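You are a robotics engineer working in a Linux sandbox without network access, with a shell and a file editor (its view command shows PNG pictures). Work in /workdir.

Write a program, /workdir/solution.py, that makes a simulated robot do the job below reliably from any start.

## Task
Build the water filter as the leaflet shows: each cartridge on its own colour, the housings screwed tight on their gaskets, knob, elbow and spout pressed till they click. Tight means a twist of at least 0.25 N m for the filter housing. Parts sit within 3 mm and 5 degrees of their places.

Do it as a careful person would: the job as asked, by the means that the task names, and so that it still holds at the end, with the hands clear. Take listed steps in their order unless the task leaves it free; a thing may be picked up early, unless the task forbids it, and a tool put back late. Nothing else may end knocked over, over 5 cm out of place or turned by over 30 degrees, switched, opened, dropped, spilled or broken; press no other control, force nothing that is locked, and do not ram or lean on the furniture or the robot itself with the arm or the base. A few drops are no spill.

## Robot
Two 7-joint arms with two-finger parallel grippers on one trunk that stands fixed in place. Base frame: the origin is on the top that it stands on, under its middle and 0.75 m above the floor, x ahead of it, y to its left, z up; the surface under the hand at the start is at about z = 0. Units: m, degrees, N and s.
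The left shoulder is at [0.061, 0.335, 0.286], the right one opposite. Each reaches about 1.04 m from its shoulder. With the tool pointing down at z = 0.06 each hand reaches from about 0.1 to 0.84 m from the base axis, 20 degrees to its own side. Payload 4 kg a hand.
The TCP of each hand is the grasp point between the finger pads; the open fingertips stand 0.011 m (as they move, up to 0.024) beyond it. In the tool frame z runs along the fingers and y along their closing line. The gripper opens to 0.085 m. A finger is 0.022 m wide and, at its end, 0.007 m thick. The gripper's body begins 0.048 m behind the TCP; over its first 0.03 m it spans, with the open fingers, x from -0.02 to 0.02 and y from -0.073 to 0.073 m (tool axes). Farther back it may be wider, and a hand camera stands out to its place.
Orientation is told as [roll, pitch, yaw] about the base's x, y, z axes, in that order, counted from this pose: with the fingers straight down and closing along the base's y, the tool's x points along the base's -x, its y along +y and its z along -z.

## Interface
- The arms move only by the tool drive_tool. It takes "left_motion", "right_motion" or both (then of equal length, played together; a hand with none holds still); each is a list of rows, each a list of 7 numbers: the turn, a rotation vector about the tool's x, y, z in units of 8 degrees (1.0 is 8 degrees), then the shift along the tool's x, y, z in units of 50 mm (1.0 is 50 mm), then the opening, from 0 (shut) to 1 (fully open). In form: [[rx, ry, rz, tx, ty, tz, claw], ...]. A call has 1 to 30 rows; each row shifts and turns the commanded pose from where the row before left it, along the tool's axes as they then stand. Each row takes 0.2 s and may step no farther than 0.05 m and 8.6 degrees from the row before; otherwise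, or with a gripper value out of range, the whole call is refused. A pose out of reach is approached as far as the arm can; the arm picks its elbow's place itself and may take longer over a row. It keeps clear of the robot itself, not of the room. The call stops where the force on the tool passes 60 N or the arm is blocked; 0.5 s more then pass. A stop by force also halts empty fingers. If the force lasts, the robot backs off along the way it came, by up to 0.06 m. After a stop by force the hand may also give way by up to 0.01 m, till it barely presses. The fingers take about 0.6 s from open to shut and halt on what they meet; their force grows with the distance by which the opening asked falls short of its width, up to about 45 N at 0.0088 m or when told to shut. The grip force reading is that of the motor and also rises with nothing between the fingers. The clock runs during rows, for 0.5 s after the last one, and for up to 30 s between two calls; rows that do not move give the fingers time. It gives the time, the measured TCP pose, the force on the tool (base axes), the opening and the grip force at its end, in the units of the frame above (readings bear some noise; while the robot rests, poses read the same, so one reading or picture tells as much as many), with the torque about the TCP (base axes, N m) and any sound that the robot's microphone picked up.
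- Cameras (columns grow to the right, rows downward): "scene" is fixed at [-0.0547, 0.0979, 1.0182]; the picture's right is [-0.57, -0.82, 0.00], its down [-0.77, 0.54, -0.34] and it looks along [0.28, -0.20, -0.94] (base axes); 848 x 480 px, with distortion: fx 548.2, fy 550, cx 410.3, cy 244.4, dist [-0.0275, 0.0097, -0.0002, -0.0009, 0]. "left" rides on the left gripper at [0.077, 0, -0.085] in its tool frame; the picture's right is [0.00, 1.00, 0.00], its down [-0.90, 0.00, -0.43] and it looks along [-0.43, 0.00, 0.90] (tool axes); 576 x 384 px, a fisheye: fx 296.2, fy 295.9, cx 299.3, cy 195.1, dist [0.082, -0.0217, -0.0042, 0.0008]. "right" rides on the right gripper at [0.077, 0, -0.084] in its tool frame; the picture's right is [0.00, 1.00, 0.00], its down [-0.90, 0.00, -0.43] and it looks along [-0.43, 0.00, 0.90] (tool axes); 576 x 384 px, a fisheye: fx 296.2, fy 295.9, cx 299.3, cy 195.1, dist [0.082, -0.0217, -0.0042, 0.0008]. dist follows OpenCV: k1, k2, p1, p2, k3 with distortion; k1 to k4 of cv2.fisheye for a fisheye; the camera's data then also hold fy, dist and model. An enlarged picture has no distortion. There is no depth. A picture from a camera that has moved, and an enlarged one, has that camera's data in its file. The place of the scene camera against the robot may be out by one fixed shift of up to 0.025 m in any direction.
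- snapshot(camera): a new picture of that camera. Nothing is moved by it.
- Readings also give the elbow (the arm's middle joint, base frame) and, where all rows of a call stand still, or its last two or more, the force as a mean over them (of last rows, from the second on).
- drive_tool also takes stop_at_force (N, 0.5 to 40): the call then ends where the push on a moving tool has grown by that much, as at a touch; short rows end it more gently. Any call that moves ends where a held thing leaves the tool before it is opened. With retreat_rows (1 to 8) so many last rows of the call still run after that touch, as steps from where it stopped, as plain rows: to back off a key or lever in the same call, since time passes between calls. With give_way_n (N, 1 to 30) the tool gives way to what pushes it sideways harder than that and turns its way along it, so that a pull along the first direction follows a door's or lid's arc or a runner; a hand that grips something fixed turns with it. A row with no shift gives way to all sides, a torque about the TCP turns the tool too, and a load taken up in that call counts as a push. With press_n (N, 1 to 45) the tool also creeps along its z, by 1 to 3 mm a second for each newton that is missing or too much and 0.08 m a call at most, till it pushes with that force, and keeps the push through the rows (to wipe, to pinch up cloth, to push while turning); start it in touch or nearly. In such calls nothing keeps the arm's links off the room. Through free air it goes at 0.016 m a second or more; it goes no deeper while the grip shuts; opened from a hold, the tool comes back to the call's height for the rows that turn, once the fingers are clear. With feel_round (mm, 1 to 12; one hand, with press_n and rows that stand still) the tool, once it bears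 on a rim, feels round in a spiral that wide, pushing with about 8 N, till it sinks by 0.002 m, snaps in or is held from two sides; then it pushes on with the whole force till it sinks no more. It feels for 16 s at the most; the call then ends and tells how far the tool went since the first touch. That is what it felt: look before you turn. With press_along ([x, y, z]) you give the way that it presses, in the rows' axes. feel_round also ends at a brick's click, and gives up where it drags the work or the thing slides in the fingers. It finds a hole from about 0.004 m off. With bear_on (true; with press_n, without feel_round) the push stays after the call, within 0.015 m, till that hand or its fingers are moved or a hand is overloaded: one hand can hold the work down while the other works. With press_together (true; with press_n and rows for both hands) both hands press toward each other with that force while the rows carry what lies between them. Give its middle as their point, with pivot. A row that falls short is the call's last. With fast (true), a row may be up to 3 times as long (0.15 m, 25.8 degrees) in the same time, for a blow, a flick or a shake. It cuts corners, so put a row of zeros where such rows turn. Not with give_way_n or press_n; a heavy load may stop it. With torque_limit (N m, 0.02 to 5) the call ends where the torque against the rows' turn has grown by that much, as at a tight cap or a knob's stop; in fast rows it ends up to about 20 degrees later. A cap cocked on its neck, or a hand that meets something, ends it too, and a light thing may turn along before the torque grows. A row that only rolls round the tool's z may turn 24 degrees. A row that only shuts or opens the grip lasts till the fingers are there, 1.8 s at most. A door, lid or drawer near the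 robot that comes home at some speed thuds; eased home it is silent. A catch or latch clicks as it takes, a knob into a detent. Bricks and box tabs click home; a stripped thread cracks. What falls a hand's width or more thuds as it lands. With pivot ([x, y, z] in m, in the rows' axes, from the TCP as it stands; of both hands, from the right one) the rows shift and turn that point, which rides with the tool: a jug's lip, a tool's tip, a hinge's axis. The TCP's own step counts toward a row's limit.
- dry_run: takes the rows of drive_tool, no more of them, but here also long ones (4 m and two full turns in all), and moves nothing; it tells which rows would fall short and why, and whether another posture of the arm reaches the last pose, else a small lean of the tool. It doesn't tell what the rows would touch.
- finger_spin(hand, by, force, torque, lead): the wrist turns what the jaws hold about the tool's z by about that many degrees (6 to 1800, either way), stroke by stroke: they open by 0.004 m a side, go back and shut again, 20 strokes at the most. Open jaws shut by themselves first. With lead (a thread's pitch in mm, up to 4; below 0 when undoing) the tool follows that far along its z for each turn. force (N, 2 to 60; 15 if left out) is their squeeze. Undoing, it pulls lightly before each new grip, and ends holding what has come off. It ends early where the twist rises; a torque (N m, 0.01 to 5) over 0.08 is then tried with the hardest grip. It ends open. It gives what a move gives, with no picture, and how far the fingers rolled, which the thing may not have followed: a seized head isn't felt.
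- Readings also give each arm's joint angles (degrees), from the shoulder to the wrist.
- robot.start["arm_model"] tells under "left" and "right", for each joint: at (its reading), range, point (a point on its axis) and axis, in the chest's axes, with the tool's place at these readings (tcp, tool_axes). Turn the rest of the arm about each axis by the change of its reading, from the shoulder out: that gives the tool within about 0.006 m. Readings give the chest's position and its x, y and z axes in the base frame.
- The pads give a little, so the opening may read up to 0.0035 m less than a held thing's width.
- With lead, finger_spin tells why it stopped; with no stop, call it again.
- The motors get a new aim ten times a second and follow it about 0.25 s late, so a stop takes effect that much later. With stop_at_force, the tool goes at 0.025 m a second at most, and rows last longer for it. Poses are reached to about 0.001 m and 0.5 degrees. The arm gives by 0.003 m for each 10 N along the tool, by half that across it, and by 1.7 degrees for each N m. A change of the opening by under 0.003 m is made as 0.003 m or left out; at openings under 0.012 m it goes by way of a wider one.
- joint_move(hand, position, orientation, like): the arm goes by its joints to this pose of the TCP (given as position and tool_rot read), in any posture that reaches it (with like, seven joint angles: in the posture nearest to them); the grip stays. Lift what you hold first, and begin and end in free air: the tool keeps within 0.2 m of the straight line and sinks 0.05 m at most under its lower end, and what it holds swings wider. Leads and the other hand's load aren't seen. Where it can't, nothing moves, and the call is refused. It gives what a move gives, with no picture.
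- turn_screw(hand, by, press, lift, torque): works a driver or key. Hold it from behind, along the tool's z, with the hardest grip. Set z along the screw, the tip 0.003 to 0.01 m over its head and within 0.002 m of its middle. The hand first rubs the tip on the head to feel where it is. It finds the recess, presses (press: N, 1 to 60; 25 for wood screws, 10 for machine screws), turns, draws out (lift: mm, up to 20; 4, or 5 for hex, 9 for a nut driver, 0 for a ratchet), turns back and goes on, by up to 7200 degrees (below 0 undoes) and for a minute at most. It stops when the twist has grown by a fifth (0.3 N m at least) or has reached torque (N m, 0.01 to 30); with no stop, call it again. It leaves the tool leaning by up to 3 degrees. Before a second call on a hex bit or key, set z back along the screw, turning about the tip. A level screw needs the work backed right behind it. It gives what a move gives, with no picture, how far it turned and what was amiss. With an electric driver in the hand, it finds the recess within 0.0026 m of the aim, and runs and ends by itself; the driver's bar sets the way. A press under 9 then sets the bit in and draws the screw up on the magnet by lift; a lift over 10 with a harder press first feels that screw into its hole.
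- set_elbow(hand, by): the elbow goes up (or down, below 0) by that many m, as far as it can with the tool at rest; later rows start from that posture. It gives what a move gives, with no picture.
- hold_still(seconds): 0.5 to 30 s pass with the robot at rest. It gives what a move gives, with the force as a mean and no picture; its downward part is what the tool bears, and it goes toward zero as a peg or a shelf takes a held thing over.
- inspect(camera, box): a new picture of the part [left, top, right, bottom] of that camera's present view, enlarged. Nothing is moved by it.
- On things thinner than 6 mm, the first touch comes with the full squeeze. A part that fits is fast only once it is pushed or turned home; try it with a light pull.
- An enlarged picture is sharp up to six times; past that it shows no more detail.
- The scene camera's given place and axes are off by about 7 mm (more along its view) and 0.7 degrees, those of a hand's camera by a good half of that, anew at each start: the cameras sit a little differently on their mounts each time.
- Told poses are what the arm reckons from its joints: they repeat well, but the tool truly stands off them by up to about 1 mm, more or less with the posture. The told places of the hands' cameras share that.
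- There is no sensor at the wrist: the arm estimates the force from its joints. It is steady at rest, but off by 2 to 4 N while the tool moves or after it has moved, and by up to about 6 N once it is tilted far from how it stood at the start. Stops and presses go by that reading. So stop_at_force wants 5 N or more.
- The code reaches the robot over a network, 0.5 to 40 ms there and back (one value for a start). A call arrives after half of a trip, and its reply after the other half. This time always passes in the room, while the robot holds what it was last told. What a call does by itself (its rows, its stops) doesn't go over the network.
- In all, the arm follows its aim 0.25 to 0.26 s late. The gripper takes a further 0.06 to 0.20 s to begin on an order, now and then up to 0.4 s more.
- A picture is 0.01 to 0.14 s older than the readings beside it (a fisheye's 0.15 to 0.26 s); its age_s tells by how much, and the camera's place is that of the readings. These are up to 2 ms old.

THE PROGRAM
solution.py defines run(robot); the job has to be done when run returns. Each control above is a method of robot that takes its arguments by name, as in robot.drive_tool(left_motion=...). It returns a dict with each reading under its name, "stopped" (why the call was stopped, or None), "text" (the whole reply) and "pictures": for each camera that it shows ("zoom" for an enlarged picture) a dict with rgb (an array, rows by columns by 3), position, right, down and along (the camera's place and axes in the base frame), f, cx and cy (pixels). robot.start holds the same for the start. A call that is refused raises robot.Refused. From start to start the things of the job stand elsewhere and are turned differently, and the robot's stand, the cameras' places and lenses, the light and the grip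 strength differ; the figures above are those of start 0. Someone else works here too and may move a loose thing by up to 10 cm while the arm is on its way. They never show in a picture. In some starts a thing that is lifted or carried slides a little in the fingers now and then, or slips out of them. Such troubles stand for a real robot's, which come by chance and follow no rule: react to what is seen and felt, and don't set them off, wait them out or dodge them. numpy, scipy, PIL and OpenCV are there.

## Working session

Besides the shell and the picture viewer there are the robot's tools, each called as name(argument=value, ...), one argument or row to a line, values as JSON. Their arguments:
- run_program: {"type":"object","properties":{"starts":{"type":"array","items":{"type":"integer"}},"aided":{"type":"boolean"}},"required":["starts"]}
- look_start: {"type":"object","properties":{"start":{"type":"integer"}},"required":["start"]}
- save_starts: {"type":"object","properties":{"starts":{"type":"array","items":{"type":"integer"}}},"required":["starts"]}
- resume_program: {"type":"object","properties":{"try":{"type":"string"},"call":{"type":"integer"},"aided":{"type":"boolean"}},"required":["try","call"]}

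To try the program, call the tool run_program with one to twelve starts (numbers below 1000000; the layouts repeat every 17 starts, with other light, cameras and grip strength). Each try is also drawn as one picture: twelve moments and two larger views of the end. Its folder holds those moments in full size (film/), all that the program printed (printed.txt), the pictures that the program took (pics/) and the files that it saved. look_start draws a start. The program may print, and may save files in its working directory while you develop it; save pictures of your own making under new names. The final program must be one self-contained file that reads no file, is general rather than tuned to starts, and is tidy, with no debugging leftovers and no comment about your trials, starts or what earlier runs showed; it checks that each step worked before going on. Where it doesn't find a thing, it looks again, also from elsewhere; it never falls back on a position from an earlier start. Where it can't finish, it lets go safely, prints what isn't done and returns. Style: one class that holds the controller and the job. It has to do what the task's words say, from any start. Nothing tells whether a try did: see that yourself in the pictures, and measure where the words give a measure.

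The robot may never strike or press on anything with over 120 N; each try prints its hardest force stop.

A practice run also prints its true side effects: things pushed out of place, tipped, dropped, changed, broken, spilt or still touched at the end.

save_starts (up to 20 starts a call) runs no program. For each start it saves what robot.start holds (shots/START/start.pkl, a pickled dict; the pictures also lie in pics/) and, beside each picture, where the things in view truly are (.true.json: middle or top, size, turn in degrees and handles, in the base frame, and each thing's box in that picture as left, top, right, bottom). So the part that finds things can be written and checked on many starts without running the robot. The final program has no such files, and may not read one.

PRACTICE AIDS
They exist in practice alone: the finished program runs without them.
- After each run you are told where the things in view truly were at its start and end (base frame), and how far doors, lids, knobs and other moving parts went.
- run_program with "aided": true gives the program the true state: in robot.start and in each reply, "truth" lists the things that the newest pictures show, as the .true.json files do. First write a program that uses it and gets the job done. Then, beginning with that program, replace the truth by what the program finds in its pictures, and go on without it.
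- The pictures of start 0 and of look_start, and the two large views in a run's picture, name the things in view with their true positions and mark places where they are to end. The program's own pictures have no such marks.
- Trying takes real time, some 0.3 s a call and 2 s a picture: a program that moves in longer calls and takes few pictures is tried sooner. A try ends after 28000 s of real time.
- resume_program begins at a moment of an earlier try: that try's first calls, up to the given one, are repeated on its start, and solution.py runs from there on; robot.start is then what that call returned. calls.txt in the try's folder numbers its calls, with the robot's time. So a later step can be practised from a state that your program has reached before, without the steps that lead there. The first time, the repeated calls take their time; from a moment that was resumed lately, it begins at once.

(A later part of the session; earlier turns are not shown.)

```bash
cd /workdir; wc -l src/*.py dev/*; cat dev/mk.sh; cat src/e_job.py
```

```text
   197 src/a_geom.py
   255 src/b_wire.py
   208 src/c_parts.py
    32 src/d_space.py
   691 src/e_job.py
    29 dev/cal.py
    63 dev/core0.py
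    72 dev/debug.py
    35 dev/det.py
    13 dev/e1.py
    21 dev/e2.py
    35 dev/e3.py
    48 dev/e4.py
    26 dev/e5.py
     7 dev/ed.py
    15 dev/fing.py
     5 dev/fits.py
    21 dev/g1.py
    34 dev/g2.py
     3 dev/lg.sh
    56 dev/lib0.py
    49 dev/lib1.py
     5 dev/mk.sh
     8 dev/mock0.py
    13 dev/mont.py
    10 dev/mounts.pkl
    34 dev/plan.py
     2 dev/r.sh
    43 dev/sim.py
    11 dev/t1.py
    16 dev/t2.py
    23 dev/t3.py
    16 dev/t4.py
     3 dev/things0.pkl
     2 dev/things11.pkl
     4 dev/things15.pkl
     4 dev/things18.pkl
     2 dev/things21.pkl
     4 dev/things26.pkl
     0 dev/things29.pkl
     6 dev/things8.pkl
    57 dev/tools.py
    63 dev/vis.py
     9 dev/x1.py
     3 dev/x2.npy
    18 dev/x2.py
  2271 total
#!/bin/bash
# dev/mk.sh final | dev/mk.sh [only kinds...]
cd /workdir
if [ "$1" = final ]; then cat src/[a-e]_*.py > solution.py; else (cat src/[a-e]_*.py dev/debug.py; echo "ONLY='$*'.split()") > solution.py; fi
python3 -m pyflakes solution.py 2>/dev/null | head; python3 -c "import runpy,os;os.chdir('/tmp');runpy.run_path('/workdir/solution.py')"


class FilterBuilder:
    """The controller and the job. A step that goes wrong raises RuntimeError and is tried afresh."""

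    def __init__(self, robot):
        self.robot, self.state = robot, dict(robot.start)
        chest = frame(self.state["chest position"], np.array(self.state["chest axes"]).T)
        self.arms = {hand: arm_layout(self.state["arm_model"][hand], chest) for hand in HANDS}
        self.lenses = {hand: self.state["pictures"][hand] for hand in HANDS}
        self.mounts = {hand: inv(self.tool(hand)) @ camera_pose(self.lenses[hand]) for hand in HANDS}
        self.openings = dict.fromkeys(HANDS, FULL_OPENING)
        self.things = [new_thing(COLUMN, shift(*arm.shoulder[:2])) for arm in self.arms.values()]
        self.ground = surroundings(0.38, -0.15)
        self.base, self.load, self.neck_colours, self.last_seen = None, None, None, None
        self.failed_poses = []
        self.sounds = ""

    # ------------------------------------------------------------ moving

    def call(self, control, **arguments):
        try:
            self.state.update(getattr(self.robot, control)(**arguments))
        except self.robot.Refused as refusal:
            raise RuntimeError(f"{control} was refused: {refusal}")
        self.sounds += "".join(line for line in self.state["text"].splitlines() if line.startswith("heard"))
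        if self.load:
            thing = self.load
            thing.pose = self.tool(thing.hand) @ thing.grip
            if not self.holds(thing.hand, thing.width):
                self.forget(thing)
                self.release()
                raise RuntimeError("it slipped out of the fingers")

    def tool(self, hand):
        axes = Rotation.from_euler("xyz", self.state[hand + "_tool_rot"], degrees=True).as_matrix()
        return frame(self.state[hand + "_position"], axes) @ DOWN

    def rows(self, hand, rows, **options):
        """Plays rows of six numbers at the present opening, and tells why they were stopped, if they were."""
        motion = [[*map(float, row), self.openings[hand] / FULL_OPENING] for row in rows]
        self.call("drive_tool", **{hand + "_motion": motion}, **options)
        return self.state["stopped"]

    def drive(self, hand, goal, step=0.025, **options):
        """Moves the tool on a straight line."""
        start = self.tool(hand)
        spin, way = rotation_between(start, goal), goal[:3, 3] - start[:3, 3]
        count = int(np.clip(np.ceil(max(norm(way) / step, norm(spin) / 6)), 1, 30))
        axes = (start @ turn(spin / count, np.arange(count)))[:, :3, :3]
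        return self.rows(hand, [[*spin / count / 8, *way @ now / count / 0.05] for now in axes], **options)

    def settle(self, hand, goal, within=0.0007):
        """Goes to a pose that is near and free, and corrects what the arm falls short."""
        for _ in range(3):
            tool = self.tool(hand)
            if distance(tool, goal) < within and norm(rotation_between(tool, goal)) < 800 * within:
                return
            if self.drive(hand, goal):
                raise RuntimeError(self.state["stopped"])
        if distance(self.tool(hand), goal) > within + 0.002:
            self.failed_poses.append(goal)
            raise RuntimeError(f"the {hand} hand falls short")

    def lower(self, hand, goal):
        """Goes down between things, ready to stop at a touch."""
        for _ in range(2):
            if not self.drive(hand, goal, step=0.005, stop_at_force=8):
                return
        if distance(self.tool(hand), goal) > 0.002:
            self.failed_poses.append(goal)
            raise RuntimeError(f"the {hand} hand met something")

    def rise(self, hand, height):
        self.drive(hand, shift(z=height) @ self.tool(hand), step=0.012)

    def set_fingers(self, hand, opening):
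        if opening != self.openings[hand]:
            self.openings[hand] = opening
            self.rows(hand, np.zeros((3, 6)))

    def cross(self, hand, goal):
        """Goes up as far as needed, across by the joints, and down to the goal."""
        arm, start, heights = self.arms[hand], self.tool(hand), self.relief(self.load)[-1]
        cloud = hand_cloud(self.state[hand + "_gripper_width"])
        if self.load and self.load.hand == hand:
            cloud = np.vstack([cloud, body(self.load.kind, self.load.grip)[::11]])

        def free(route):
            points = apply(arm_forward(arm, np.linspace(route[:-1], route[1:], 60))[2], cloud)
            return (points[..., 2] > np.maximum(heights[cells(points)], TRAY_RIM + MARGINS[-1])).all()

        swivels = posture(arm, np.array([start, goal]))[1]
        for level, tucked in sorted(product(np.arange(0.06, 0.52, 0.02), (0, 1)), key=lambda way: way[0] + 0.13 * way[1]):
            (first, last), room = arm_inverse(arm, raised(np.array([start, goal]), level), swivels)
            route = [first, tuck(arm, (first + last) / 2, level), last] if tucked else [first, last]
            if room[1] > -5 and (room[0] > -10 or level < start[2, 3]) and free(route):
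                self.settle(hand, raised(start, level), 0.01)
                route[0] = np.array(self.state[hand + "_joint angles"])
                if free(route):
                    break
        else:
            self.failed_poses.append(goal)
            raise RuntimeError(f"there is no free way for the {hand} hand")
        for first, last in zip(route, route[1:]):
            self.swing(hand, first, last)
        self.settle(hand, goal, 0.005)

    def swing(self, hand, first, last):
        """Goes from one posture to another, in legs that keep the tool near the straight line."""
        arm = self.arms[hand]
        path = arm_forward(arm, np.linspace(first, last, 30))[2][:, :3, 3]
        bow = abs(path - np.linspace(path[0], path[-1], 30)).max()
        legs = 1 + int(max(bow / 0.12, (path[[0, -1], 2].min() - path[:, 2].min()) / 0.03))
        for joints in np.linspace(first, last, legs + 1)[1:]:
            pose = arm_forward(arm, joints)[2]
            self.call("joint_move", hand=hand, position=pose[:3, 3].tolist(), like=joints.tolist(),
                      orientation=Rotation.from_matrix((pose @ DOWN)[:3, :3]).as_euler("xyz", degrees=True).tolist())
            if self.state["stopped"]:
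                raise RuntimeError(self.state["stopped"])

    def park(self, hand):
        if distance(self.tool(hand), RESTS[hand]) > 0.02:
            self.cross(hand, RESTS[hand])

    def travel(self, hand, goal):
        self.park(HANDS[hand == "left"])
        self.cross(hand, goal)

    # ------------------------------------------------------------ planning

    def relief(self, handled=None, at=None):
        """Height maps of all but the handled thing, grown by each margin. The base's socket at a pose is left out."""
        heights = self.ground.copy()
        for thing in self.things:
            if thing is not handled:
                points = body(thing.kind, thing.pose)
                if at is not None and (thing is self.base or thing.seat is not None):
                    points = points[norm(points[:, :2] - at[:2, 3], axis=1) > 0.026]
                np.maximum.at(heights, cells(points), points[:, 2])
        discs = (cv2.getStructuringElement(cv2.MORPH_ELLIPSE, (2 * round(margin / CELL) + 1,) * 2) for margin in MARGINS)
        return [cv2.dilate(heights, disc) + margin for disc, margin in zip(discs, MARGINS)]

    def strain(self, hand, tools, width, relief):
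        """What it costs to come down on these tool poses; infinite if they are out of reach or blocked."""
        shape, tools = tools.shape[:-2], tools.reshape(-1, 4, 4)
        other, tilt = HANDS[hand == "left"], 180 - lean(tools)
        arm_line = np.linspace(self.arms[hand].shoulder, tools[:, :3, 3], 12)
        apart = np.minimum(norm((arm_line - self.arms[other].shoulder)[..., :2], axis=-1).min(0) - 0.15,
                           norm((arm_line - RESTS[other][:3, 3])[..., :2], axis=-1).min(0) - 0.2)
        cost = np.maximum(1 - apart / 0.08, 0) + (tilt / 40) ** 2 + 4 * abs(tools[:, 2, 1])
        cost[(apart < 0) | (tilt > 80) | (abs(tools[:, 2, 1]) > 0.55)] = np.inf
        cost[np.isfinite(cost)] += posture(self.arms[hand], tools[np.isfinite(cost)])[0]
        for failed in self.failed_poses:
            alike = (tools[:, :3, :3] * failed[:3, :3]).sum((1, 2)) > 2.9
            cost += 3 * (alike & (norm(tools[:, :2, 3] - failed[:2, 3], axis=1) < 0.02))
        usable = np.isfinite(cost)
        points = apply(tools[usable], hand_cloud(width))
        under, lowest = cells(points), points[..., 2].min(-1)
        for heights, penalty in zip(relief, PENALTIES):
            cost[usable] += np.where((points[..., 2] < heights[under]).any(-1), penalty, 0)
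        cost[usable] += np.where(lowest < -0.0015, np.inf, 150 * np.maximum(TRAY_RIM + 0.001 - lowest, 0))
        return cost.reshape(shape)

    def cheapest(self, costs):
        """The hand and the other indices of the least cost."""
        if np.isinf(np.min(costs)):
            raise RuntimeError("neither hand can get at it")
        hand, *indices = np.unravel_index(np.argmin(costs), np.shape(costs))
        return HANDS[hand], *indices

    def grasp_costs(self, thing, pose):
        """The strain of a thing's grasps at this pose, by hand, family, style and spin."""
        relief = self.relief(thing, pose)
        costs = np.array([[self.strain(hand, pose @ family.poses, family.width, relief) + family.cramp
                           for family in thing.kind.grasps] for hand in HANDS])
        if thing.kind is GASKET:  # one that hangs on something is taken by its high side
            heights = (pose @ GASKET.grasps[0].poses @ shift(z=fingertip(0)))[..., 2, 3]
            costs += 800 * np.maximum(heights.max() - heights - 0.002, 0)
        return costs

    def plan(self, thing, goal, spots=()):
        """The cheapest grasp that takes a thing to the goal, if given, and by way of one of the spots, if given."""
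        kind, take = thing.kind, self.grasp_costs(thing, thing.pose)
        put = None if goal is None else self.grasp_costs(thing, goal).min(-1, keepdims=True)
        ways = [(take + (np.inf if goal is None else put), None)]
        for rest in [UPRIGHT, *kind.rests[1:]][kind is SPOUT:]:
            for pose in rest_poses(kind, [rest], np.reshape(spots, (-1, 3)), np.inf):
                there = self.grasp_costs(thing, pose).min(-1, keepdims=True)
                ways.append((take + there + 4 + (lean(rest) > 45) + (0 if goal is None else (there + put).min()), pose))
        costs, stop = min(ways, key=lambda way: way[0].min())
        hand, family, style, spin = np.unravel_index(costs.argmin(), costs.shape)
        return Record(cost=costs.min(), thing=thing, stop=stop, hand=HANDS[hand], width=kind.grasps[family].width,
                      grasp=kind.grasps[family].poses[style, spin])

    def choose(self, things, goal):
        """A plan for one of the things: straight to the goal, with a regrasp, or first moving a neighbour away."""
        plan = min((self.plan(thing, goal) for thing in things), key=lambda plan: plan.cost)
        if plan.cost > 14:
            spots = self.bare_spots()
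            plan = min((self.plan(thing, goal, spots) for thing in things), key=lambda plan: plan.cost)
            here = middle(plan.thing.kind, plan.thing.pose)
            for other in sorted(self.loose(*PARTS), key=lambda other: norm(middle(other.kind, other.pose) - here))[1:]:
                if np.isinf(plan.cost) and norm(middle(other.kind, other.pose) - here) < 0.13:
                    plan = self.plan(other, None, [spot for spot in spots if norm(spot - here) > 0.15])
        if np.isinf(plan.cost):
            raise RuntimeError("there is no way to bring it to its seat")
        return plan

    # ------------------------------------------------------------ looking

    def look(self, hand, centre, radius):
        """An enlarged picture of a ball round the centre, veiled by the hand's own fingers."""
        self.call("hold_still", seconds=0.5)
        tool, lens = self.tool(hand), self.lenses[hand]
        local = apply(inv(tool @ self.mounts[hand]), centre)
        angle = np.arccos(local[2] / norm(local))
        at = (lens["cx"], lens["cy"]) + lens["f"] * (angle + lens["dist"][0] * angle ** 3) * local[:2] / norm(local[:2])
        size = int(np.clip(2.1 * lens["f"] * radius / norm(local), 96, 340))
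        corner = np.clip(at - size / 2, 0, np.array(lens["rgb"].shape[1::-1]) - size).astype(int)
        picture = self.robot.inspect(camera=hand, box=[*corner.tolist(), *(corner + size).tolist()])["pictures"]["zoom"]
        view = make_view(picture, tool @ self.mounts[hand])
        view.tool = tool
        hide_behind(view, tool, gripper_pieces(self.state[hand + "_gripper_width"]))
        return view

    def veiled(self, view, subject=None):
        """The view, also veiled by all known things but its subject."""
        view = Record(**{**vars(view), "veil": view.veil.copy()})
        for thing in self.things:
            if thing is not subject:
                hide_behind(view, thing.pose, thing.kind.pieces)
        return view

    def overlook(self, hand, spot, bearing=0, away=0.44):
        """Brings the hand's camera over a spot, turned by a bearing if it can be, and takes a picture."""
        aside = np.array([0, 25, -25, 50, -50, 90, -90])[:, None]
        tools = turn(Z, heading(spot - self.arms[hand].shoulder) + 180 + bearing + aside) @ turn(
            Y, np.array([11, 0, 25, -12, 40])) @ DOWN
        tools[..., :3, 3] = spot - apply(tools, self.mounts[hand][:3, 3] + away * np.array([-0.29, 0, 0.957]))
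        cost = self.strain(hand, tools, FULL_OPENING, self.relief(self.load)) + abs(aside) / 25 + np.arange(5) / 4
< truncated lines 295-451 >
...se.pose @ seat, shift(z=np.arange(kind.home, kind.mouth + 0.004, 0.002))
        if kind is GASKET:
            astray = socket @ turn(Z, np.arange(0, 360, 30)[:, None]) @ lifts[3:-2] @ turn(Y, 9)
        else:
            astray = shift(z=-self.offset(thing, seat)[2, 3]) @ lifts @ thing.pose
        score, pose = best_fit(self.veiled(view, thing), kind.wires, [
            (socket @ lifts, (0.0005, 0.0005, 0.002, 2, 2, 4)), (astray, (0.002, 0.002, 0.002, 3, 3, 4))])
        if not score:
            self.forget(thing)
            raise RuntimeError(f"the {kind.name} doesn't show on its seat")
        thing.pose = pose

    # ------------------------------------------------------------ handling

    def holds(self, hand, width):
        return -0.004 < self.state[hand + "_gripper_width"] - width < 0.003

    def straddle(self, thing, hand, grasp, width):
        """Brings the open fingers down round a thing, looking at it before and after."""
        kind = thing.kind
        points = body(kind, thing.pose)
        lift = shift(z=points[:, 2].max() + 0.015 - apply(thing.pose @ grasp, hand_cloud(width))[:, 2].min())
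        radius = 0.02 + norm(points - middle(kind, thing.pose), axis=1).max()
        self.travel(hand, lift @ thing.pose @ grasp)
        self.set_fingers(hand, width + kind.room)
        for above, reach in ((True, 0.012), (False, 0.004)):
            if not self.follow(thing, self.look(hand, middle(kind, thing.pose), radius), reach):
                self.forget(thing)
                raise RuntimeError(f"the {kind.name} isn't where it was")
            self.settle(hand, (lift if above else UPRIGHT) @ thing.pose @ grasp)
            if above:
                self.lower(hand, thing.pose @ grasp)

    def pick(self, plan):
        thing, hand, kind = plan.thing, plan.hand, plan.thing.kind
        self.straddle(thing, hand, plan.grasp, plan.width)
        if kind is GASKET:  # the fingertips go down to what it lies on
            self.drive(hand, shift(z=-0.002) @ self.tool(hand), step=0.001, stop_at_force=6)
        self.set_fingers(hand, kind.squeeze)
        if not self.holds(hand, plan.width):
            self.failed_poses.append(self.tool(hand))
            self.set_fingers(hand, plan.width + kind.room)
            raise RuntimeError("the fingers missed it")
        grip = inv(self.tool(hand)) @ thing.pose
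        off = apply(grip, plan.grasp[:3, 3])
        thing.grip = shift(y=-off[1], z=-off[2] - 0.0006 if kind is GASKET else 0) @ grip
        thing.hand, thing.width, thing.origin, self.load = hand, plan.width, thing.pose, thing
        if self.drive(hand, shift(z=0.03) @ self.tool(hand), step=0.005, stop_at_force=20):
            self.release()
            raise RuntimeError("it doesn't come up")
        if kind.snaps and lean(thing.origin) < 10 and thing.origin[2, 3] < 0.01:
            self.things.append(new_thing(HOLDER, thing.origin))

    def release(self):
        thing, self.load = self.load, None
        self.set_fingers(thing.hand, thing.width + thing.kind.room)

    def best_spin(self, goal):
        """How the held thing, if it is round, is best turned about its axis to be put at a pose."""
        thing = self.load
        spins = turn(Z, np.arange(0, 360, 5) if thing.kind.round else np.zeros(1))
        cost = self.strain(thing.hand, goal @ spins @ inv(thing.grip), thing.width, self.relief(thing, goal))
        if not np.isfinite(cost.min()):
            raise RuntimeError(f"the {thing.kind.name} can't be put there as it is held")
        return spins[cost.argmin()]

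    def set_down(self, pose):
        """Puts the held thing down on the table or a tray."""
        thing, hand = self.load, self.load.hand
        self.travel(hand, shift(z=0.04) @ pose @ inv(thing.grip))
        self.follow_load(self.look(hand, middle(thing.kind, thing.pose), 0.075))
        self.settle(hand, shift(z=0.03) @ pose @ inv(thing.grip))
        self.drive(hand, shift(z=-0.004) @ pose @ inv(thing.grip), step=0.002, stop_at_force=6)
        self.release()

    def offset(self, thing, seat):
        """A thing's pose as seen from a seat."""
        return inv(self.base.pose @ seat) @ thing.pose

    def insert(self, seat):
        """Lines the held part up over its seat, lets it in and, if it snaps, presses it home."""
        thing, hand, kind = self.load, self.load.hand, self.load.kind
        spin = self.best_spin(self.base.pose @ seat @ shift(z=kind.mouth if kind is GASKET else kind.home))

        def tool_at(height):
            return self.base.pose @ seat @ shift(z=height) @ spin @ inv(thing.grip)

        self.travel(hand, tool_at(kind.hover))
        for height, radius in ((kind.hover, 0.11), (kind.mouth + 0.007, 0.07)):
            if height < kind.hover:
                self.lower(hand, tool_at(height))
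            centre = apply(self.base.pose @ seat, (DECK + middle(kind, thing.pose)[2]) / 2 * Z)
            view = self.look(hand, centre, radius + 0.3 * kind.top)
            self.follow_load(view)
            if not self.follow(self.base, view, 0.006):
                self.find_base(hand, self.base.pose[:3, 3])
                raise RuntimeError("the base has moved")
            self.settle(hand, tool_at(height))
        if kind is GASKET:
            self.hook(hand, self.base.pose @ seat @ shift(z=RIM), tool_at(RIM))
        else:
            self.let_in(seat, tool_at)
        self.release()
        self.rise(hand, 0.03)
        self.examine(thing, hand, seat)

    def let_in(self, seat, tool_at):
        """Lowers the held part into its socket, feeling for that if it stops on the rim."""
        thing, hand, kind = self.load, self.load.hand, self.load.kind
        bottom = THREAD_START if kind is HOUSING else kind.home

        def outside():
            return self.offset(thing, seat)[2, 3] > (kind.mouth + bottom) / 2

        self.sounds, felt = "", ""
        self.drive(hand, tool_at(bottom - 0.001), step=0.001, stop_at_force=7)
        if outside():
            felt = self.rows(hand, np.zeros((2, 6)), press_n=10, feel_round=4,
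                             press_along=(-self.tool(hand)[2, :3]).tolist()) or ""
        if kind.snaps and ("sank" in felt or not outside()):
            thing.fast = self.press(hand, tool_at(bottom - 0.004)[2, 3])
        if outside() and not thing.fast and not (kind is HOUSING and "sank" in felt):
            self.rise(hand, 0.025)
            raise RuntimeError(f"the {kind.name} doesn't go in")

    def hook(self, hand, rim, level):
        """Dips the gasket's far side behind a neck's rim and draws it up to the neck, so that it can drop over it.

        At the tool pose level the gasket would lie right on the rim.
        """
        near = rim @ turn(Z, heading((inv(rim) @ level)[:3, 3])) @ shift(x=0.024)
        for along, height in ((-0.0012, 0.0035), (-0.0012, 0.0015), (0.001, 0.001), (0.001, -0.001)):
            self.drive(hand, near @ shift(x=along, z=height) @ turn(Y, -4.5) @ inv(near) @ level, step=0.002)

    def press(self, hand, floor):
        """Pushes straight down, harder and harder, till something clicks; then takes the push off again."""
        def push():
            return self.state[hand + "_contact_force"][2]

        for _ in range(25):
            if "snap" in self.sounds or "click" in self.sounds or push() > 50 or self.tool(hand)[2, 3] < floor:
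                break
            if self.drive(hand, shift(z=-0.0018) @ self.tool(hand), step=0.001):
                break
        for _ in range(4):
            if push() > 7:
                self.rise(hand, push() / 3500)
        return "snap" in self.sounds or "click" in self.sounds

    def push_home(self, thing, seat):
        """Presses on a part's top with the shut fingertips."""
        kind = thing.kind
        tips = shift(z=kind.top) @ turn(Z, ROUND) @ turn(Y, np.array([[0], [-12], [12]])) @ DOWN @ shift(z=-fingertip(0))
        relief = self.relief(thing, thing.pose)
        hand, style, spin = self.cheapest([self.strain(hand, thing.pose @ tips, 0, relief) for hand in HANDS])
        tip = tips[style, spin]
        self.travel(hand, shift(z=0.02) @ thing.pose @ tip)
        self.set_fingers(hand, 0)
        self.examine(thing, hand, seat)
        self.settle(hand, shift(z=0.008) @ thing.pose @ tip)
        self.sounds = ""
        self.drive(hand, shift(z=-0.003) @ thing.pose @ tip, step=0.001, stop_at_force=7)
        thing.fast |= self.press(hand, self.tool(hand)[2, 3] - 0.02)
        self.rise(hand, 0.03)
        self.set_fingers(hand, 0.05)
        self.examine(thing, hand, seat)

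    def strip_down(self, thing, seat):
        """Pushes a gasket that is stuck on a neck down to the deck, with a fingertip on either side of the neck."""
        opening = 0.051
        tips = turn(Z, ROUND) @ DOWN @ shift(z=-fingertip(opening))

        def tools_at(height):
            return self.base.pose @ seat @ shift(z=height) @ tips

        relief = self.relief(thing, self.base.pose @ seat)
        hand, spin = self.cheapest([self.strain(hand, tools_at(DECK + 0.013), opening, relief) + (hand != thing.hand)
                                    + 15 * abs(tools_at(0)[:, :3, 0] @ thing.pose[:3, 2]) for hand in HANDS])
        self.travel(hand, tools_at(RIM + 0.02)[spin])
        self.set_fingers(hand, opening)
        self.examine(thing, hand, seat)
        self.settle(hand, tools_at(RIM + 0.007)[spin])
        self.drive(hand, tools_at(DECK + 0.003)[spin], step=0.002, stop_at_force=10)
        self.rise(hand, 0.04)
        self.examine(thing, hand, seat)

    def screw(self, thing, seat, sense):
        """Turns a housing from above, stroke by stroke: down till it is tight, or (sense -1) a full turn back."""
        thing.pose = frame(thing.pose[:3, 3], self.base.pose[:3, :3])
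        relief, width = self.relief(thing, thing.pose), HOUSING.grasps[0].width
        grips = grasps(width, [0.074], [0], ROUND).poses[0]
        sweeps = thing.pose @ grips[:, None] @ turn(Z, sense * np.linspace(0, STROKE, 7))
        cost = [self.strain(hand, sweeps, width, relief).max(1) + (hand != thing.hand) / 2 for hand in HANDS]
        hand, first = self.cheapest(cost)
        self.straddle(thing, hand, grips[first], width)
        start, thing.fast = self.tool(hand), False
        for _ in range(16 if sense > 0 else 3):
            self.call("finger_spin", hand=hand, by=sense * STROKE, force=30, lead=sense * 1000 * PITCH,
                      torque=TIGHT if sense > 0 else 2 * TIGHT)
            if self.state["stopped"]:
                thing.fast = sense > 0 and "torque asked for" in self.state["stopped"]
                break
            height = max(self.tool(hand)[2, 3] - start[2, 3], HOUSING.home - THREAD_START - 0.001)
            self.drive(hand, shift(z=height) @ start)
        self.rows(hand, np.zeros((3, 6)))
        self.rise(hand, 0.03)
        self.examine(thing, hand, seat)

    # ------------------------------------------------------------ the job

    def entered(self, thing, seat):
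        """Whether a part is in its socket, if perhaps not all the way."""
        pose = self.offset(thing, seat)
        return norm(pose[:2, 3]) < 0.005 and pose[2, 3] < thing.kind.mouth - 0.001 and lean(pose) < 12

    def seated(self, thing, seat):
        pose, kind = self.offset(thing, seat), thing.kind
        return (norm(pose[:2, 3]) < 0.003 and abs(pose[2, 3] - kind.home) < 0.003 and lean(pose) < 4.5
                and (kind.round or abs(heading(pose[:, 0])) < 4.5)
                and (thing.fast or not (kind.snaps or kind is HOUSING)))

    def candidates(self, kind, seat):
        """The loose parts that may go on a seat: for a cartridge, the one whose colour matches the neck's."""
        loose = self.loose(kind)
        if kind is not CARTRIDGE:
            return [thing for thing in loose if norm(self.offset(thing, seat)[:2, 3]) < 0.04] or loose
        first = [neck is seat for neck in NECKS].index(True)
        return min(permutations(loose), key=lambda order: sum(
            norm(thing.colour - colour) for thing, colour in zip(order, self.neck_colours[first:])))[:1]

    def attempt(self, kind, seat, tries):
        """One go at fitting a part, from whatever state the last one left."""
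        if not self.load and any(map(self.missing, PARTS)):
            self.survey(self.last_seen)
        begun = self.entered if kind.snaps or kind is HOUSING or kind is GASKET and tries % 2 == 0 else self.seated
        thing = self.load or next((thing for thing in self.candidates(kind, seat) if begun(thing, seat)), None)
        if not thing:
            goal = self.base.pose @ seat @ shift(z=kind.mouth if kind is GASKET else kind.home)
            plan = self.choose(self.candidates(kind, seat), goal)
            thing = plan.thing
            self.pick(plan)
            if plan.stop is not None:
                self.set_down(plan.stop @ self.best_spin(plan.stop))
                return False
        if self.load:
            self.insert(seat)
        if self.entered(thing, seat) and not self.seated(thing, seat):
            if kind is HOUSING:
                if thing.fast:  # it binds before it is down
                    self.screw(thing, seat, -1)
                self.screw(thing, seat, 1)
            elif kind is GASKET:
                self.strip_down(thing, seat)
            elif kind.snaps:
                self.push_home(thing, seat)
        if not self.seated(thing, seat):
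            raise RuntimeError(f"the {kind.name} doesn't sit right")
        thing.seat = inv(self.base.pose) @ thing.pose
        wires = self.base.kind.wires
        if kind is not GASKET:
            covered = norm(wires[:, :2] - seat[:2, 3], axis=1) < (0.026 if kind is HOUSING else 0.02)
            self.base.kind = Record(**{**vars(BASE), "wires": wires[~covered], "contrasts": [], "sure": 0.3})
        return True

    def install(self, kind, seat):
        for tries in range(8):
            try:
                if self.attempt(kind, seat, tries):
                    return
            except RuntimeError as trouble:
                print(f"{kind.name}: {trouble}")
        raise RuntimeError(f"the {kind.name} couldn't be fitted")

    def prepare(self):
        for hand in HANDS:
            self.park(HANDS[hand == "left"])
            self.calibrate(hand)

    def build(self):
        steps = [(ELBOW, INLET), (KNOB, STEM), *((kind, neck) for kind in (GASKET, CARTRIDGE) for neck in NECKS),
                 *((HOUSING, NECKS[index]) for index in (1, 0, 2)), (SPOUT, OUTLET)]
        try:
            self.prepare()
            while steps:
                self.install(*steps[0])
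                steps.pop(0)
        except RuntimeError as trouble:
            print(f"Stopped, as {trouble}. Not done:", ", ".join(kind.name for kind, _ in steps))
        for hand in HANDS:
            self.park(hand)


def run(robot):
    FilterBuilder(robot).build()
```

```bash
cd /workdir; sed -n 286,455p src/e_job.py
```

```text
    def survey(self, near=None):
        """Looks for all missing parts: at first standing as usual, then also fallen over."""
        stations = STATIONS if near is None else [near * (1, 1, 0), *STATIONS[np.argsort(norm(STATIONS - near, axis=1))]]
        for bearing in (0, 70, -70):
            views = []
            for spot in stations:
                if not any(map(self.missing, PARTS)):
                    return
                view = self.overlook(nearer_hand(spot), spot, bearing)
                if view:
                    views.append(view)
                    for kind in PARTS:
                        self.detect(views, kind, kind.rests if bearing or near is not None else kind.rests[:kind.usual])
        if any(map(self.missing, PARTS)):
            raise RuntimeError("not found: " + ", ".join(kind.name for kind in PARTS if self.missing(kind)))

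    def find_base(self, hand, near):
        """Looks for the base, with whatever is on it, and returns the view that shows it."""
        kind = self.base.kind if self.base else BASE
        for step in ((0, 0, 0), (0, -0.12, 0), (0, 0.14, 0), (0.08, 0, 0), (0, 0.3, 0)):
            view = self.overlook(hand, near + step)
            if view:
                if self.load and self.load.hand == hand:
                    hide_behind(view, self.load.pose, self.load.kind.pieces)
                places = (near + step) * (1, 1, 0) + lattice((-0.16, -0.16, 0), (0.16, 0.16, 0), kind.step)
                for score, pose in search([view], kind, rest_poses(kind, kind.rests, places, kind.step))[:1]:
                    if score > kind.sure:
                        if not self.base:
                            self.base = new_thing(kind, pose)
                            self.things.append(self.base)
                        self.move_base(pose)
                        return view
        raise RuntimeError("the base isn't found")

    def move_base(self, pose):
        self.base.pose = pose
        for thing in self.things:
            if thing.seat is not None:
                thing.pose = pose @ thing.seat

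    def calibrate(self, hand):
        """Finds how the hand's camera really sits, from its own fingers and from views all round the base."""
        self.set_fingers(hand, FULL_OPENING)
        sights = [(self.look(hand, apply(self.tool(hand), pad[:, :3].mean(0)), 0.026), pad) for pad in FINGERS]
        for view, _ in sights:
            view.veil[3:-3, 3:-3] = 9
        tools = self.tool(hand) @ shift(*lattice([-0.012] * 3, [0.012] * 3, 0.001).T)
        seen = tools[sum(match([view], pad[::2], tools, 0.0012) for view, pad in sights).argmax()]
        self.mounts[hand] = mount = inv(seen) @ self.tool(hand) @ self.mounts[hand]
        views = [self.find_base(hand, self.base.pose[:3, 3] if self.base else np.array([0.34, -0.14, 0]))]
        self.ground = surroundings(body(BASE, self.base.pose)[:, 0].max() + 0.012, self.base.pose[1, 3])
        views += filter(None, (self.overlook(hand, middle(BASE, self.base.pose), way, 0.34) for way in (110, -110)))

        def place(unknowns):
            to_camera, base = inv(moved(mount, unknowns[:6])), moved(self.base.pose, unknowns[6:12])
            return 2 * [to_camera] + [to_camera @ inv(shift(*error) @ view.tool) @ base
                                      for view, error in zip(views, unknowns[12:].reshape(-1, 3))]

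        sigma = [*[0.003] * 3, *[0.008] * 3, 0.005, 0.005, 0.0007, 0.002, 0.002, 0.02, *[0.0003] * 3 * len(views)]
        spans = np.geomspace([0.001] * 2 + [0.008] * len(views), [0.0004] * 2 + [0.0007] * len(views), 11)
        unknowns = adjust(sights + [(view, BASE.wires) for view in views], place, sigma, spans)
        self.mounts[hand] = moved(mount, unknowns[:6])
        self.move_base(moved(self.base.pose, unknowns[6:12]))
        for view in views:
            view.camera = view.tool @ self.mounts[hand]
        if min(match([view], BASE.wires, self.base.pose, 0.002)[0] for view in views[1:]) < 0.3:
            raise RuntimeError(f"the {hand} camera's views of the base don't agree")
        self.neck_colours = [colour_at(views[-1], placed(self.base.pose @ neck, ring(0.031, 0.01))[:, :3])
                             for neck in NECKS]

    def follow(self, thing, view, reach=0.01):
        """Measures a resting thing afresh, and tells whether it shows within reach of where it was."""
        kind, centre = thing.kind, shift(*middle(thing.kind, thing.pose))
        spins = np.array([0] if kind.round and lean(thing.pose) < 30 or thing is self.base else [0, -8, 8])
        around = (shift(*lattice((-reach, -reach, 0), (reach, reach, 0), 0.002).T)[:, None]
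                  @ centre @ turn(Z, spins) @ inv(centre) @ thing.pose)
        wires, sigma = outline(kind, thing.pose), (0.003, 0.003, *play(kind, thing.pose), 5)
        wires = wires[in_picture(view, apply(thing.pose, wires[:, :3]))]
        guesses = [(thing.pose, (0.001, 0.001, 0.0003, 0.1, 0.1, 0.5))] * (thing is self.base) + [(around, sigma)]
        score, pose = best_fit(self.veiled(view, thing), wires, guesses)
        if score:
            thing.pose = pose
            self.move_base(self.base.pose)
        return score > 0

    def follow_load(self, view):
        """Measures how the held thing sits in the fingers; it may have slid down or swung between them."""
        thing, view = self.load, self.veiled(view, self.load)
        view.camera, down = self.mounts[thing.hand], -view.tool[2, :3]
        points = np.vstack(thing.kind.pieces)
        pinch = points[norm(apply(thing.grip, points) - (fingertip(thing.width) - 0.008) * Z, axis=1).argmin()]
        if thing.kind is GASKET:
            slips, sigmas = turn(X, np.arange(-15, 16, 3)), 2 * [(0.001, 0.0005, 0.0002, 4, 1.5, 2)]
        else:
            slips = shift(*np.outer(np.arange(-0.002, 0.021, 0.002), down).T)
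            sigmas = (0.0005, 0.0005, 0.0005, 0.5, 1, 0.5), (0.001, 0.0005, 0.002, 1, 2, 1)
        pivot = shift(*apply(thing.grip, pinch))
        slipped = pivot @ slips[:, None] @ turn(Y, np.arange(-16, 17, 2)) @ inv(pivot) @ thing.grip
        score, grip = best_fit(view, outline(thing.kind), zip((thing.grip, slipped), sigmas), pinch)
        if not score:
            raise RuntimeError(f"the {thing.kind.name} doesn't show in the hand")
        thing.grip, thing.pose = grip, view.tool @ grip

    def forget(self, thing):
        self.things = [other for other in self.things if other is not thing]
        self.last_seen = middle(thing.kind, thing.pose)

    def examine(self, thing, hand, seat):
        """Looks at the base and at a part that was let go over a seat: in its socket, or else somewhere near."""
        kind = thing.kind
        view = self.look(hand, middle(kind, thing.pose), 0.07 + 0.3 * kind.top)
        self.follow(self.base, view, 0.006)
        socket, lifts = self.base.pose @ seat, shift(z=np.arange(kind.home, kind.mouth + 0.004, 0.002))
        if kind is GASKET:
            astray = socket @ turn(Z, np.arange(0, 360, 30)[:, None]) @ lifts[3:-2] @ turn(Y, 9)
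        else:
            astray = shift(z=-self.offset(thing, seat)[2, 3]) @ lifts @ thing.pose
        score, pose = best_fit(self.veiled(view, thing), kind.wires, [
            (socket @ lifts, (0.0005, 0.0005, 0.002, 2, 2, 4)), (astray, (0.002, 0.002, 0.002, 3, 3, 4))])
        if not score:
            self.forget(thing)
            raise RuntimeError(f"the {kind.name} doesn't show on its seat")
        thing.pose = pose

    # ------------------------------------------------------------ handling

    def holds(self, hand, width):
        return -0.004 < self.state[hand + "_gripper_width"] - width < 0.003

    def straddle(self, thing, hand, grasp, width):
        """Brings the open fingers down round a thing, looking at it before and after."""
        kind = thing.kind
        points = body(kind, thing.pose)
        lift = shift(z=points[:, 2].max() + 0.015 - apply(thing.pose @ grasp, hand_cloud(width))[:, 2].min())
        radius = 0.02 + norm(points - middle(kind, thing.pose), axis=1).max()
        self.travel(hand, lift @ thing.pose @ grasp)
        self.set_fingers(hand, width + kind.room)
        for above, reach in ((True, 0.012), (False, 0.004)):
            if not self.follow(thing, self.look(hand, middle(kind, thing.pose), radius), reach):
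                self.forget(thing)
                raise RuntimeError(f"the {kind.name} isn't where it was")
            self.settle(hand, (lift if above else UPRIGHT) @ thing.pose @ grasp)
            if above:
                self.lower(hand, thing.pose @ grasp)

    def pick(self, plan):
        thing, hand, kind = plan.thing, plan.hand, plan.thing.kind
        self.straddle(thing, hand, plan.grasp, plan.width)
        if kind is GASKET:  # the fingertips go down to what it lies on
            self.drive(hand, shift(z=-0.002) @ self.tool(hand), step=0.001, stop_at_force=6)
        self.set_fingers(hand, kind.squeeze)
        if not self.holds(hand, plan.width):
            self.failed_poses.append(self.tool(hand))
            self.set_fingers(hand, plan.width + kind.room)
            raise RuntimeError("the fingers missed it")
        grip = inv(self.tool(hand)) @ thing.pose
        off = apply(grip, plan.grasp[:3, 3])
        thing.grip = shift(y=-off[1], z=-off[2] - 0.0006 if kind is GASKET else 0) @ grip
        thing.hand, thing.width, thing.origin, self.load = hand, plan.width, thing.pose, thing
        if self.drive(hand, shift(z=0.03) @ self.tool(hand), step=0.005, stop_at_force=20):
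            self.release()
            raise RuntimeError("it doesn't come up")
        if kind.snaps and lean(thing.origin) < 10 and thing.origin[2, 3] < 0.01:
            self.things.append(new_thing(HOLDER, thing.origin))

    def release(self):
        thing, self.load = self.load, None
        self.set_fingers(thing.hand, thing.width + thing.kind.room)

    def best_spin(self, goal):
```

```bash
cd /workdir; cat src/a_geom.py src/d_space.py
```

```text
"""Builds the water filter of the leaflet with two arms and their hand cameras.

Things are found by matching wire models to the edges in enlarged pictures. Each grasp is planned
for reach and clearance at both ends, and each part is measured in the fingers before it is fitted.
Poses are 4 x 4 matrices, lengths are in m and angles in degrees.
"""
from itertools import groupby, permutations, product
from types import SimpleNamespace as Record

import cv2
import numpy as np
from scipy.spatial import cKDTree
from scipy.spatial.transform import Rotation

inv, norm = np.linalg.inv, np.linalg.norm
X, Y, Z = np.eye(3)
HANDS = ("left", "right")


# ---------------------------------------------------------------- geometry

def shift(x=0.0, y=0.0, z=0.0):
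    """Translations; the arguments may be arrays."""
    xyz = np.stack(np.broadcast_arrays(x, y, z), -1)
    pose = np.tile(np.eye(4), xyz.shape[:-1] + (1, 1))
    pose[..., :3, 3] = xyz
    return pose


def turn(axis, degrees):
    """Rotations about an axis; the angle may be an array."""
    vectors = np.radians(degrees)[..., None] * np.asarray(axis, float)
    pose = np.tile(np.eye(4), vectors.shape[:-1] + (1, 1))
    pose[..., :3, :3] = Rotation.from_rotvec(vectors.reshape(-1, 3)).as_matrix().reshape(vectors.shape + (3,))
    return pose


def frame(position, axes):
    pose = shift(*position)
    pose[:3, :3] = axes
    return pose


def moved(pose, step):
    """The pose shifted by step[:3] and turned about its own origin by the rotation vector step[3:]."""
    return frame(pose[:3, 3] + step[:3], Rotation.from_rotvec(step[3:]).as_matrix() @ pose[:3, :3])


def apply(pose, points):
    return np.asarray(points, float) @ np.swapaxes(pose[..., :3, :3], -1, -2) + (
        pose[..., None, :3, 3] if np.ndim(points) > 1 else pose[..., :3, 3])


def rotation_between(a, b):
    """The rotation vector, in degrees and in a's axes, that turns a into b."""
    return Rotation.from_matrix(a[:3, :3].T @ b[:3, :3]).as_rotvec(degrees=True)


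def distance(a, b):
    return norm(a[..., :3, 3] - b[..., :3, 3], axis=-1)


def lean(pose):
    """The angle between a pose's z axis and the vertical."""
    return np.degrees(np.arccos(np.clip(pose[..., 2, 2], -1, 1)))


def heading(vector):
    return np.degrees(np.arctan2(vector[..., 1], vector[..., 0]))


def raised(pose, level):
    return shift(z=np.maximum(level - pose[..., 2, 3], 0)) @ pose


def wrap(degrees):
    return (degrees + 180) % 360 - 180


DOWN = turn(Y, 180)


# ---------------------------------------------------------------- arm kinematics

def arm_layout(model, chest):
    """Shoulder place, link lengths and joint senses, from the arm stretched out at zero angles."""
    pose, points, axes = chest, [], []
    for point, axis, at in zip(model["point"], model["axis"], model["at"]):
        points.append(apply(pose, point))
        axes.append(pose[:3, :3] @ axis)
        pose = pose @ shift(*point) @ turn(np.array(axis) / norm(axis), -at) @ inv(shift(*point))
    heights = [points[1][2], points[3][2], points[5][2], apply(pose, model["tcp"])[2]]
    return Record(shoulder=np.array([*points[0][:2], heights[0]]), links=np.diff(heights),
                  sense=np.sign([axis[2 - i % 2] for i, axis in enumerate(axes)]),
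                  limits=np.array(model["range"], float))


def arm_forward(arm, joints):
    """The elbow, wrist and tool poses at these joint angles."""
    angles = np.moveaxis(np.asarray(joints) * arm.sense, -1, 0)
    elbow = shift(*arm.shoulder) @ turn(Z, angles[0]) @ turn(Y, angles[1]) @ shift(z=arm.links[0])
    wrist = elbow @ turn(Z, angles[2]) @ turn(Y, angles[3]) @ shift(z=arm.links[1])
    tool = wrist @ turn(Z, angles[4]) @ turn(Y, angles[5]) @ shift(z=arm.links[2]) @ turn(Z, angles[6] + 180)
    return elbow, wrist, tool


def euler_angles(pose):
    """The turns about z, y and z again that make up a rotation."""
    return np.stack([heading(pose[..., :3, 2]), lean(pose), heading(pose[..., 2, :2] * [-1, 1])], -1)


def arm_inverse(arm, tool, swivel=0):
    """Joint angles for tool poses, with the elbow up or swung aside by swivel.

    Also tells by how many degrees they keep off limits and singularities.
    """
    upper, fore, hand = arm.links
    span = tool[..., :3, 3] - hand * tool[..., :3, 2] - arm.shoulder
    length, radius = norm(span, axis=-1), norm(span[..., :2], axis=-1)
    bend = np.arccos(np.clip((length ** 2 - upper ** 2 - fore ** 2) / (2 * upper * fore), -1, 1))
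    lift = np.arctan2(radius, span[..., 2]) - np.arctan2(fore * np.sin(bend), upper + fore * np.cos(bend))
    bend, lift = np.degrees(bend), np.degrees(lift)
    upper_arm = turn(span / length[..., None], swivel) @ turn(Z, heading(span)) @ turn(Y, lift)
    shoulder = euler_angles(upper_arm)
    shoulder = np.where(abs(shoulder[..., 2:]) > 90, wrap(shoulder * [1, -1, 1] + [180, 0, 180]), shoulder)
    wrist = euler_angles(np.swapaxes(upper_arm @ turn(Y, bend), -1, -2) @ tool @ turn(Z, 180))
    joints = np.concatenate([shoulder, bend[..., None], wrist], -1) * arm.sense
    room = np.minimum(joints - arm.limits[:, 0], arm.limits[:, 1] - joints) - [25, 0, 0, 0, 50, 0, 12]
    return joints, np.minimum(room.min(-1), np.minimum(bend - 20, wrist[..., 1] - 4))


def posture(arm, tools):
    """For coming down on tool poses: the cost of the best posture, infinite if there is none, and its swivel."""
    swivels, costs = np.array([0, 30, -30]), []
    for swivel in swivels:
        joints, room = arm_inverse(arm, np.array([raised(tools, level) for level in (0, 0.14, 0.28)]), swivel)
        cost = np.maximum(15 - room.min(0), 0) / 8 + 1.5 * (abs(joints[..., 6]).max(0) / 150) ** 4 + abs(swivel) / 25
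        costs.append(np.where((room.min(0) > 0) & (np.ptp(joints, axis=0).max(-1) < 60), cost, np.inf))
    return np.min(costs, axis=0), swivels[np.argmin(costs, axis=0)]


def tuck(arm, joints, level):
    """These joint angles, but with the hand drawn in toward the shoulder and pointing down."""
    near = arm_inverse(arm, shift(arm.shoulder[0] + 0.3, arm.shoulder[1], max(level, 0.3)) @ DOWN)[0]
    return np.where(np.arange(7) % 2, near, joints)


def fingertip(opening):
    """How far the fingertips stand beyond the TCP at this opening."""
    return np.sqrt(0.0571 ** 2 - (opening / 2 - 0.0049) ** 2) - 0.0325


# ---------------------------------------------------------------- pictures

def make_view(picture, camera):
    """An enlarged (pinhole) picture. Its veil holds, for each pixel, the depth beyond which nothing shows."""
    rgb = picture["rgb"].astype(np.float32)
    log = np.log(cv2.GaussianBlur(rgb, (0, 0), 0.9) + 0.25 * rgb.mean() + 1)
    veil = np.pad(np.full(np.subtract(rgb.shape[:2], 6), 9, np.float32), 3)
    return Record(rgb=rgb, log=log, veil=veil, maps={}, camera=camera, f=picture["f"],
                  centre=np.array([picture["cx"], picture["cy"]]))


def hide_behind(view, pose, pieces):
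    """Adds convex pieces to the view's veil, each hiding what lies beyond its top."""
    for piece in pieces:
        depth = apply(inv(view.camera) @ pose, piece)[:, 2]
        if depth.min() > 0.02:
            outline = cv2.convexHull(pixels(view, apply(pose, piece)).astype(np.int32))
            covered = cv2.fillConvexPoly(np.zeros(view.veil.shape, np.uint8), outline, 1) > 0
            top = depth[piece[:, 2] > piece[:, 2].max() - 0.004].max()
            view.veil[covered] = np.minimum(view.veil[covered], top + 0.002)


def camera_pose(picture):
    axes = np.array([picture["right"], picture["down"], picture["along"]]).T
    return frame(picture["position"], Rotation.from_matrix(axes).as_matrix())


def pixels(view, points):
    local = apply(inv(view.camera), points)
    return view.centre + view.f * local[..., :2] / np.maximum(local[..., 2:], 1e-3)


def in_picture(view, points, beyond=0.0):
    return (abs(pixels(view, points) / len(view.veil) - 0.5) < 0.5 + beyond).all(-1)


def sample(image, at):
    at = at.astype(np.float32)
    return cv2.remap(image, at[..., 0], at[..., 1], cv2.INTER_LINEAR, borderMode=cv2.BORDER_REPLICATE)


def colour_at(view, points):
    """The median colour at some points, as two hues and a lightly weighted brightness."""
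    red, green, blue = np.log(np.median(sample(view.rgb, pixels(view, points)[None])[0], axis=0) + 8)
    return np.array([red - green, blue - green, 0.3 * green])


# ---------------------------------------------------------------- the work space

CELL, GRID_CORNER, GRID_SIZE = 0.002, np.array([-0.5, -1.1]), (700, 900)
MARGINS, PENALTIES = (0.003, 0.006, 0.012, 0.03), (np.inf, 3, 1, 0.2)
TRAY_RIM = 0.012
RESTS = {"left": shift(0.46, 0.42, 0.42) @ turn(Z, 190) @ DOWN, "right": shift(0.0, -0.63, 0.38) @ turn(Z, 80) @ DOWN}
STATIONS = np.array([(0.30, -0.40, 0), (0.24, -0.58, 0), (0.28, 0.17, 0), (0.08, -0.58, 0), (0.34, -0.14, 0),
                     (0.45, -0.5, 0), (0.2, 0.0, 0)])


def cells(points):
    index = np.clip((points[..., :2] - GRID_CORNER) / CELL + 0.5, 0, np.subtract(GRID_SIZE, 1)).astype(int)
    return index[..., 0], index[..., 1]


def surroundings(front, middle_y):
    """A height map of what is kept off: the camera pole, the wall, and the leaflet that leans back from x = front."""
    x, y = np.indices(GRID_SIZE) * CELL + GRID_CORNER[:, None, None]
    heights = np.where((x > front) & (abs(y - middle_y) < 0.31), 1.4 * (x - front), -1)
    heights[(x > 0.67) | (np.hypot(x, y) < 0.05)] = 1
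    return heights.astype(np.float32)


def hand_cloud(width):
    """Points all over a hand, with its fingers both on a thing of this width and off it."""
    return np.vstack(gripper_pieces(min(width + FINGER_ROOM, FULL_OPENING)) + gripper_pieces(width)[:8])


def nearer_hand(place):
    return "left" if place[1] > -0.25 else "right"
```

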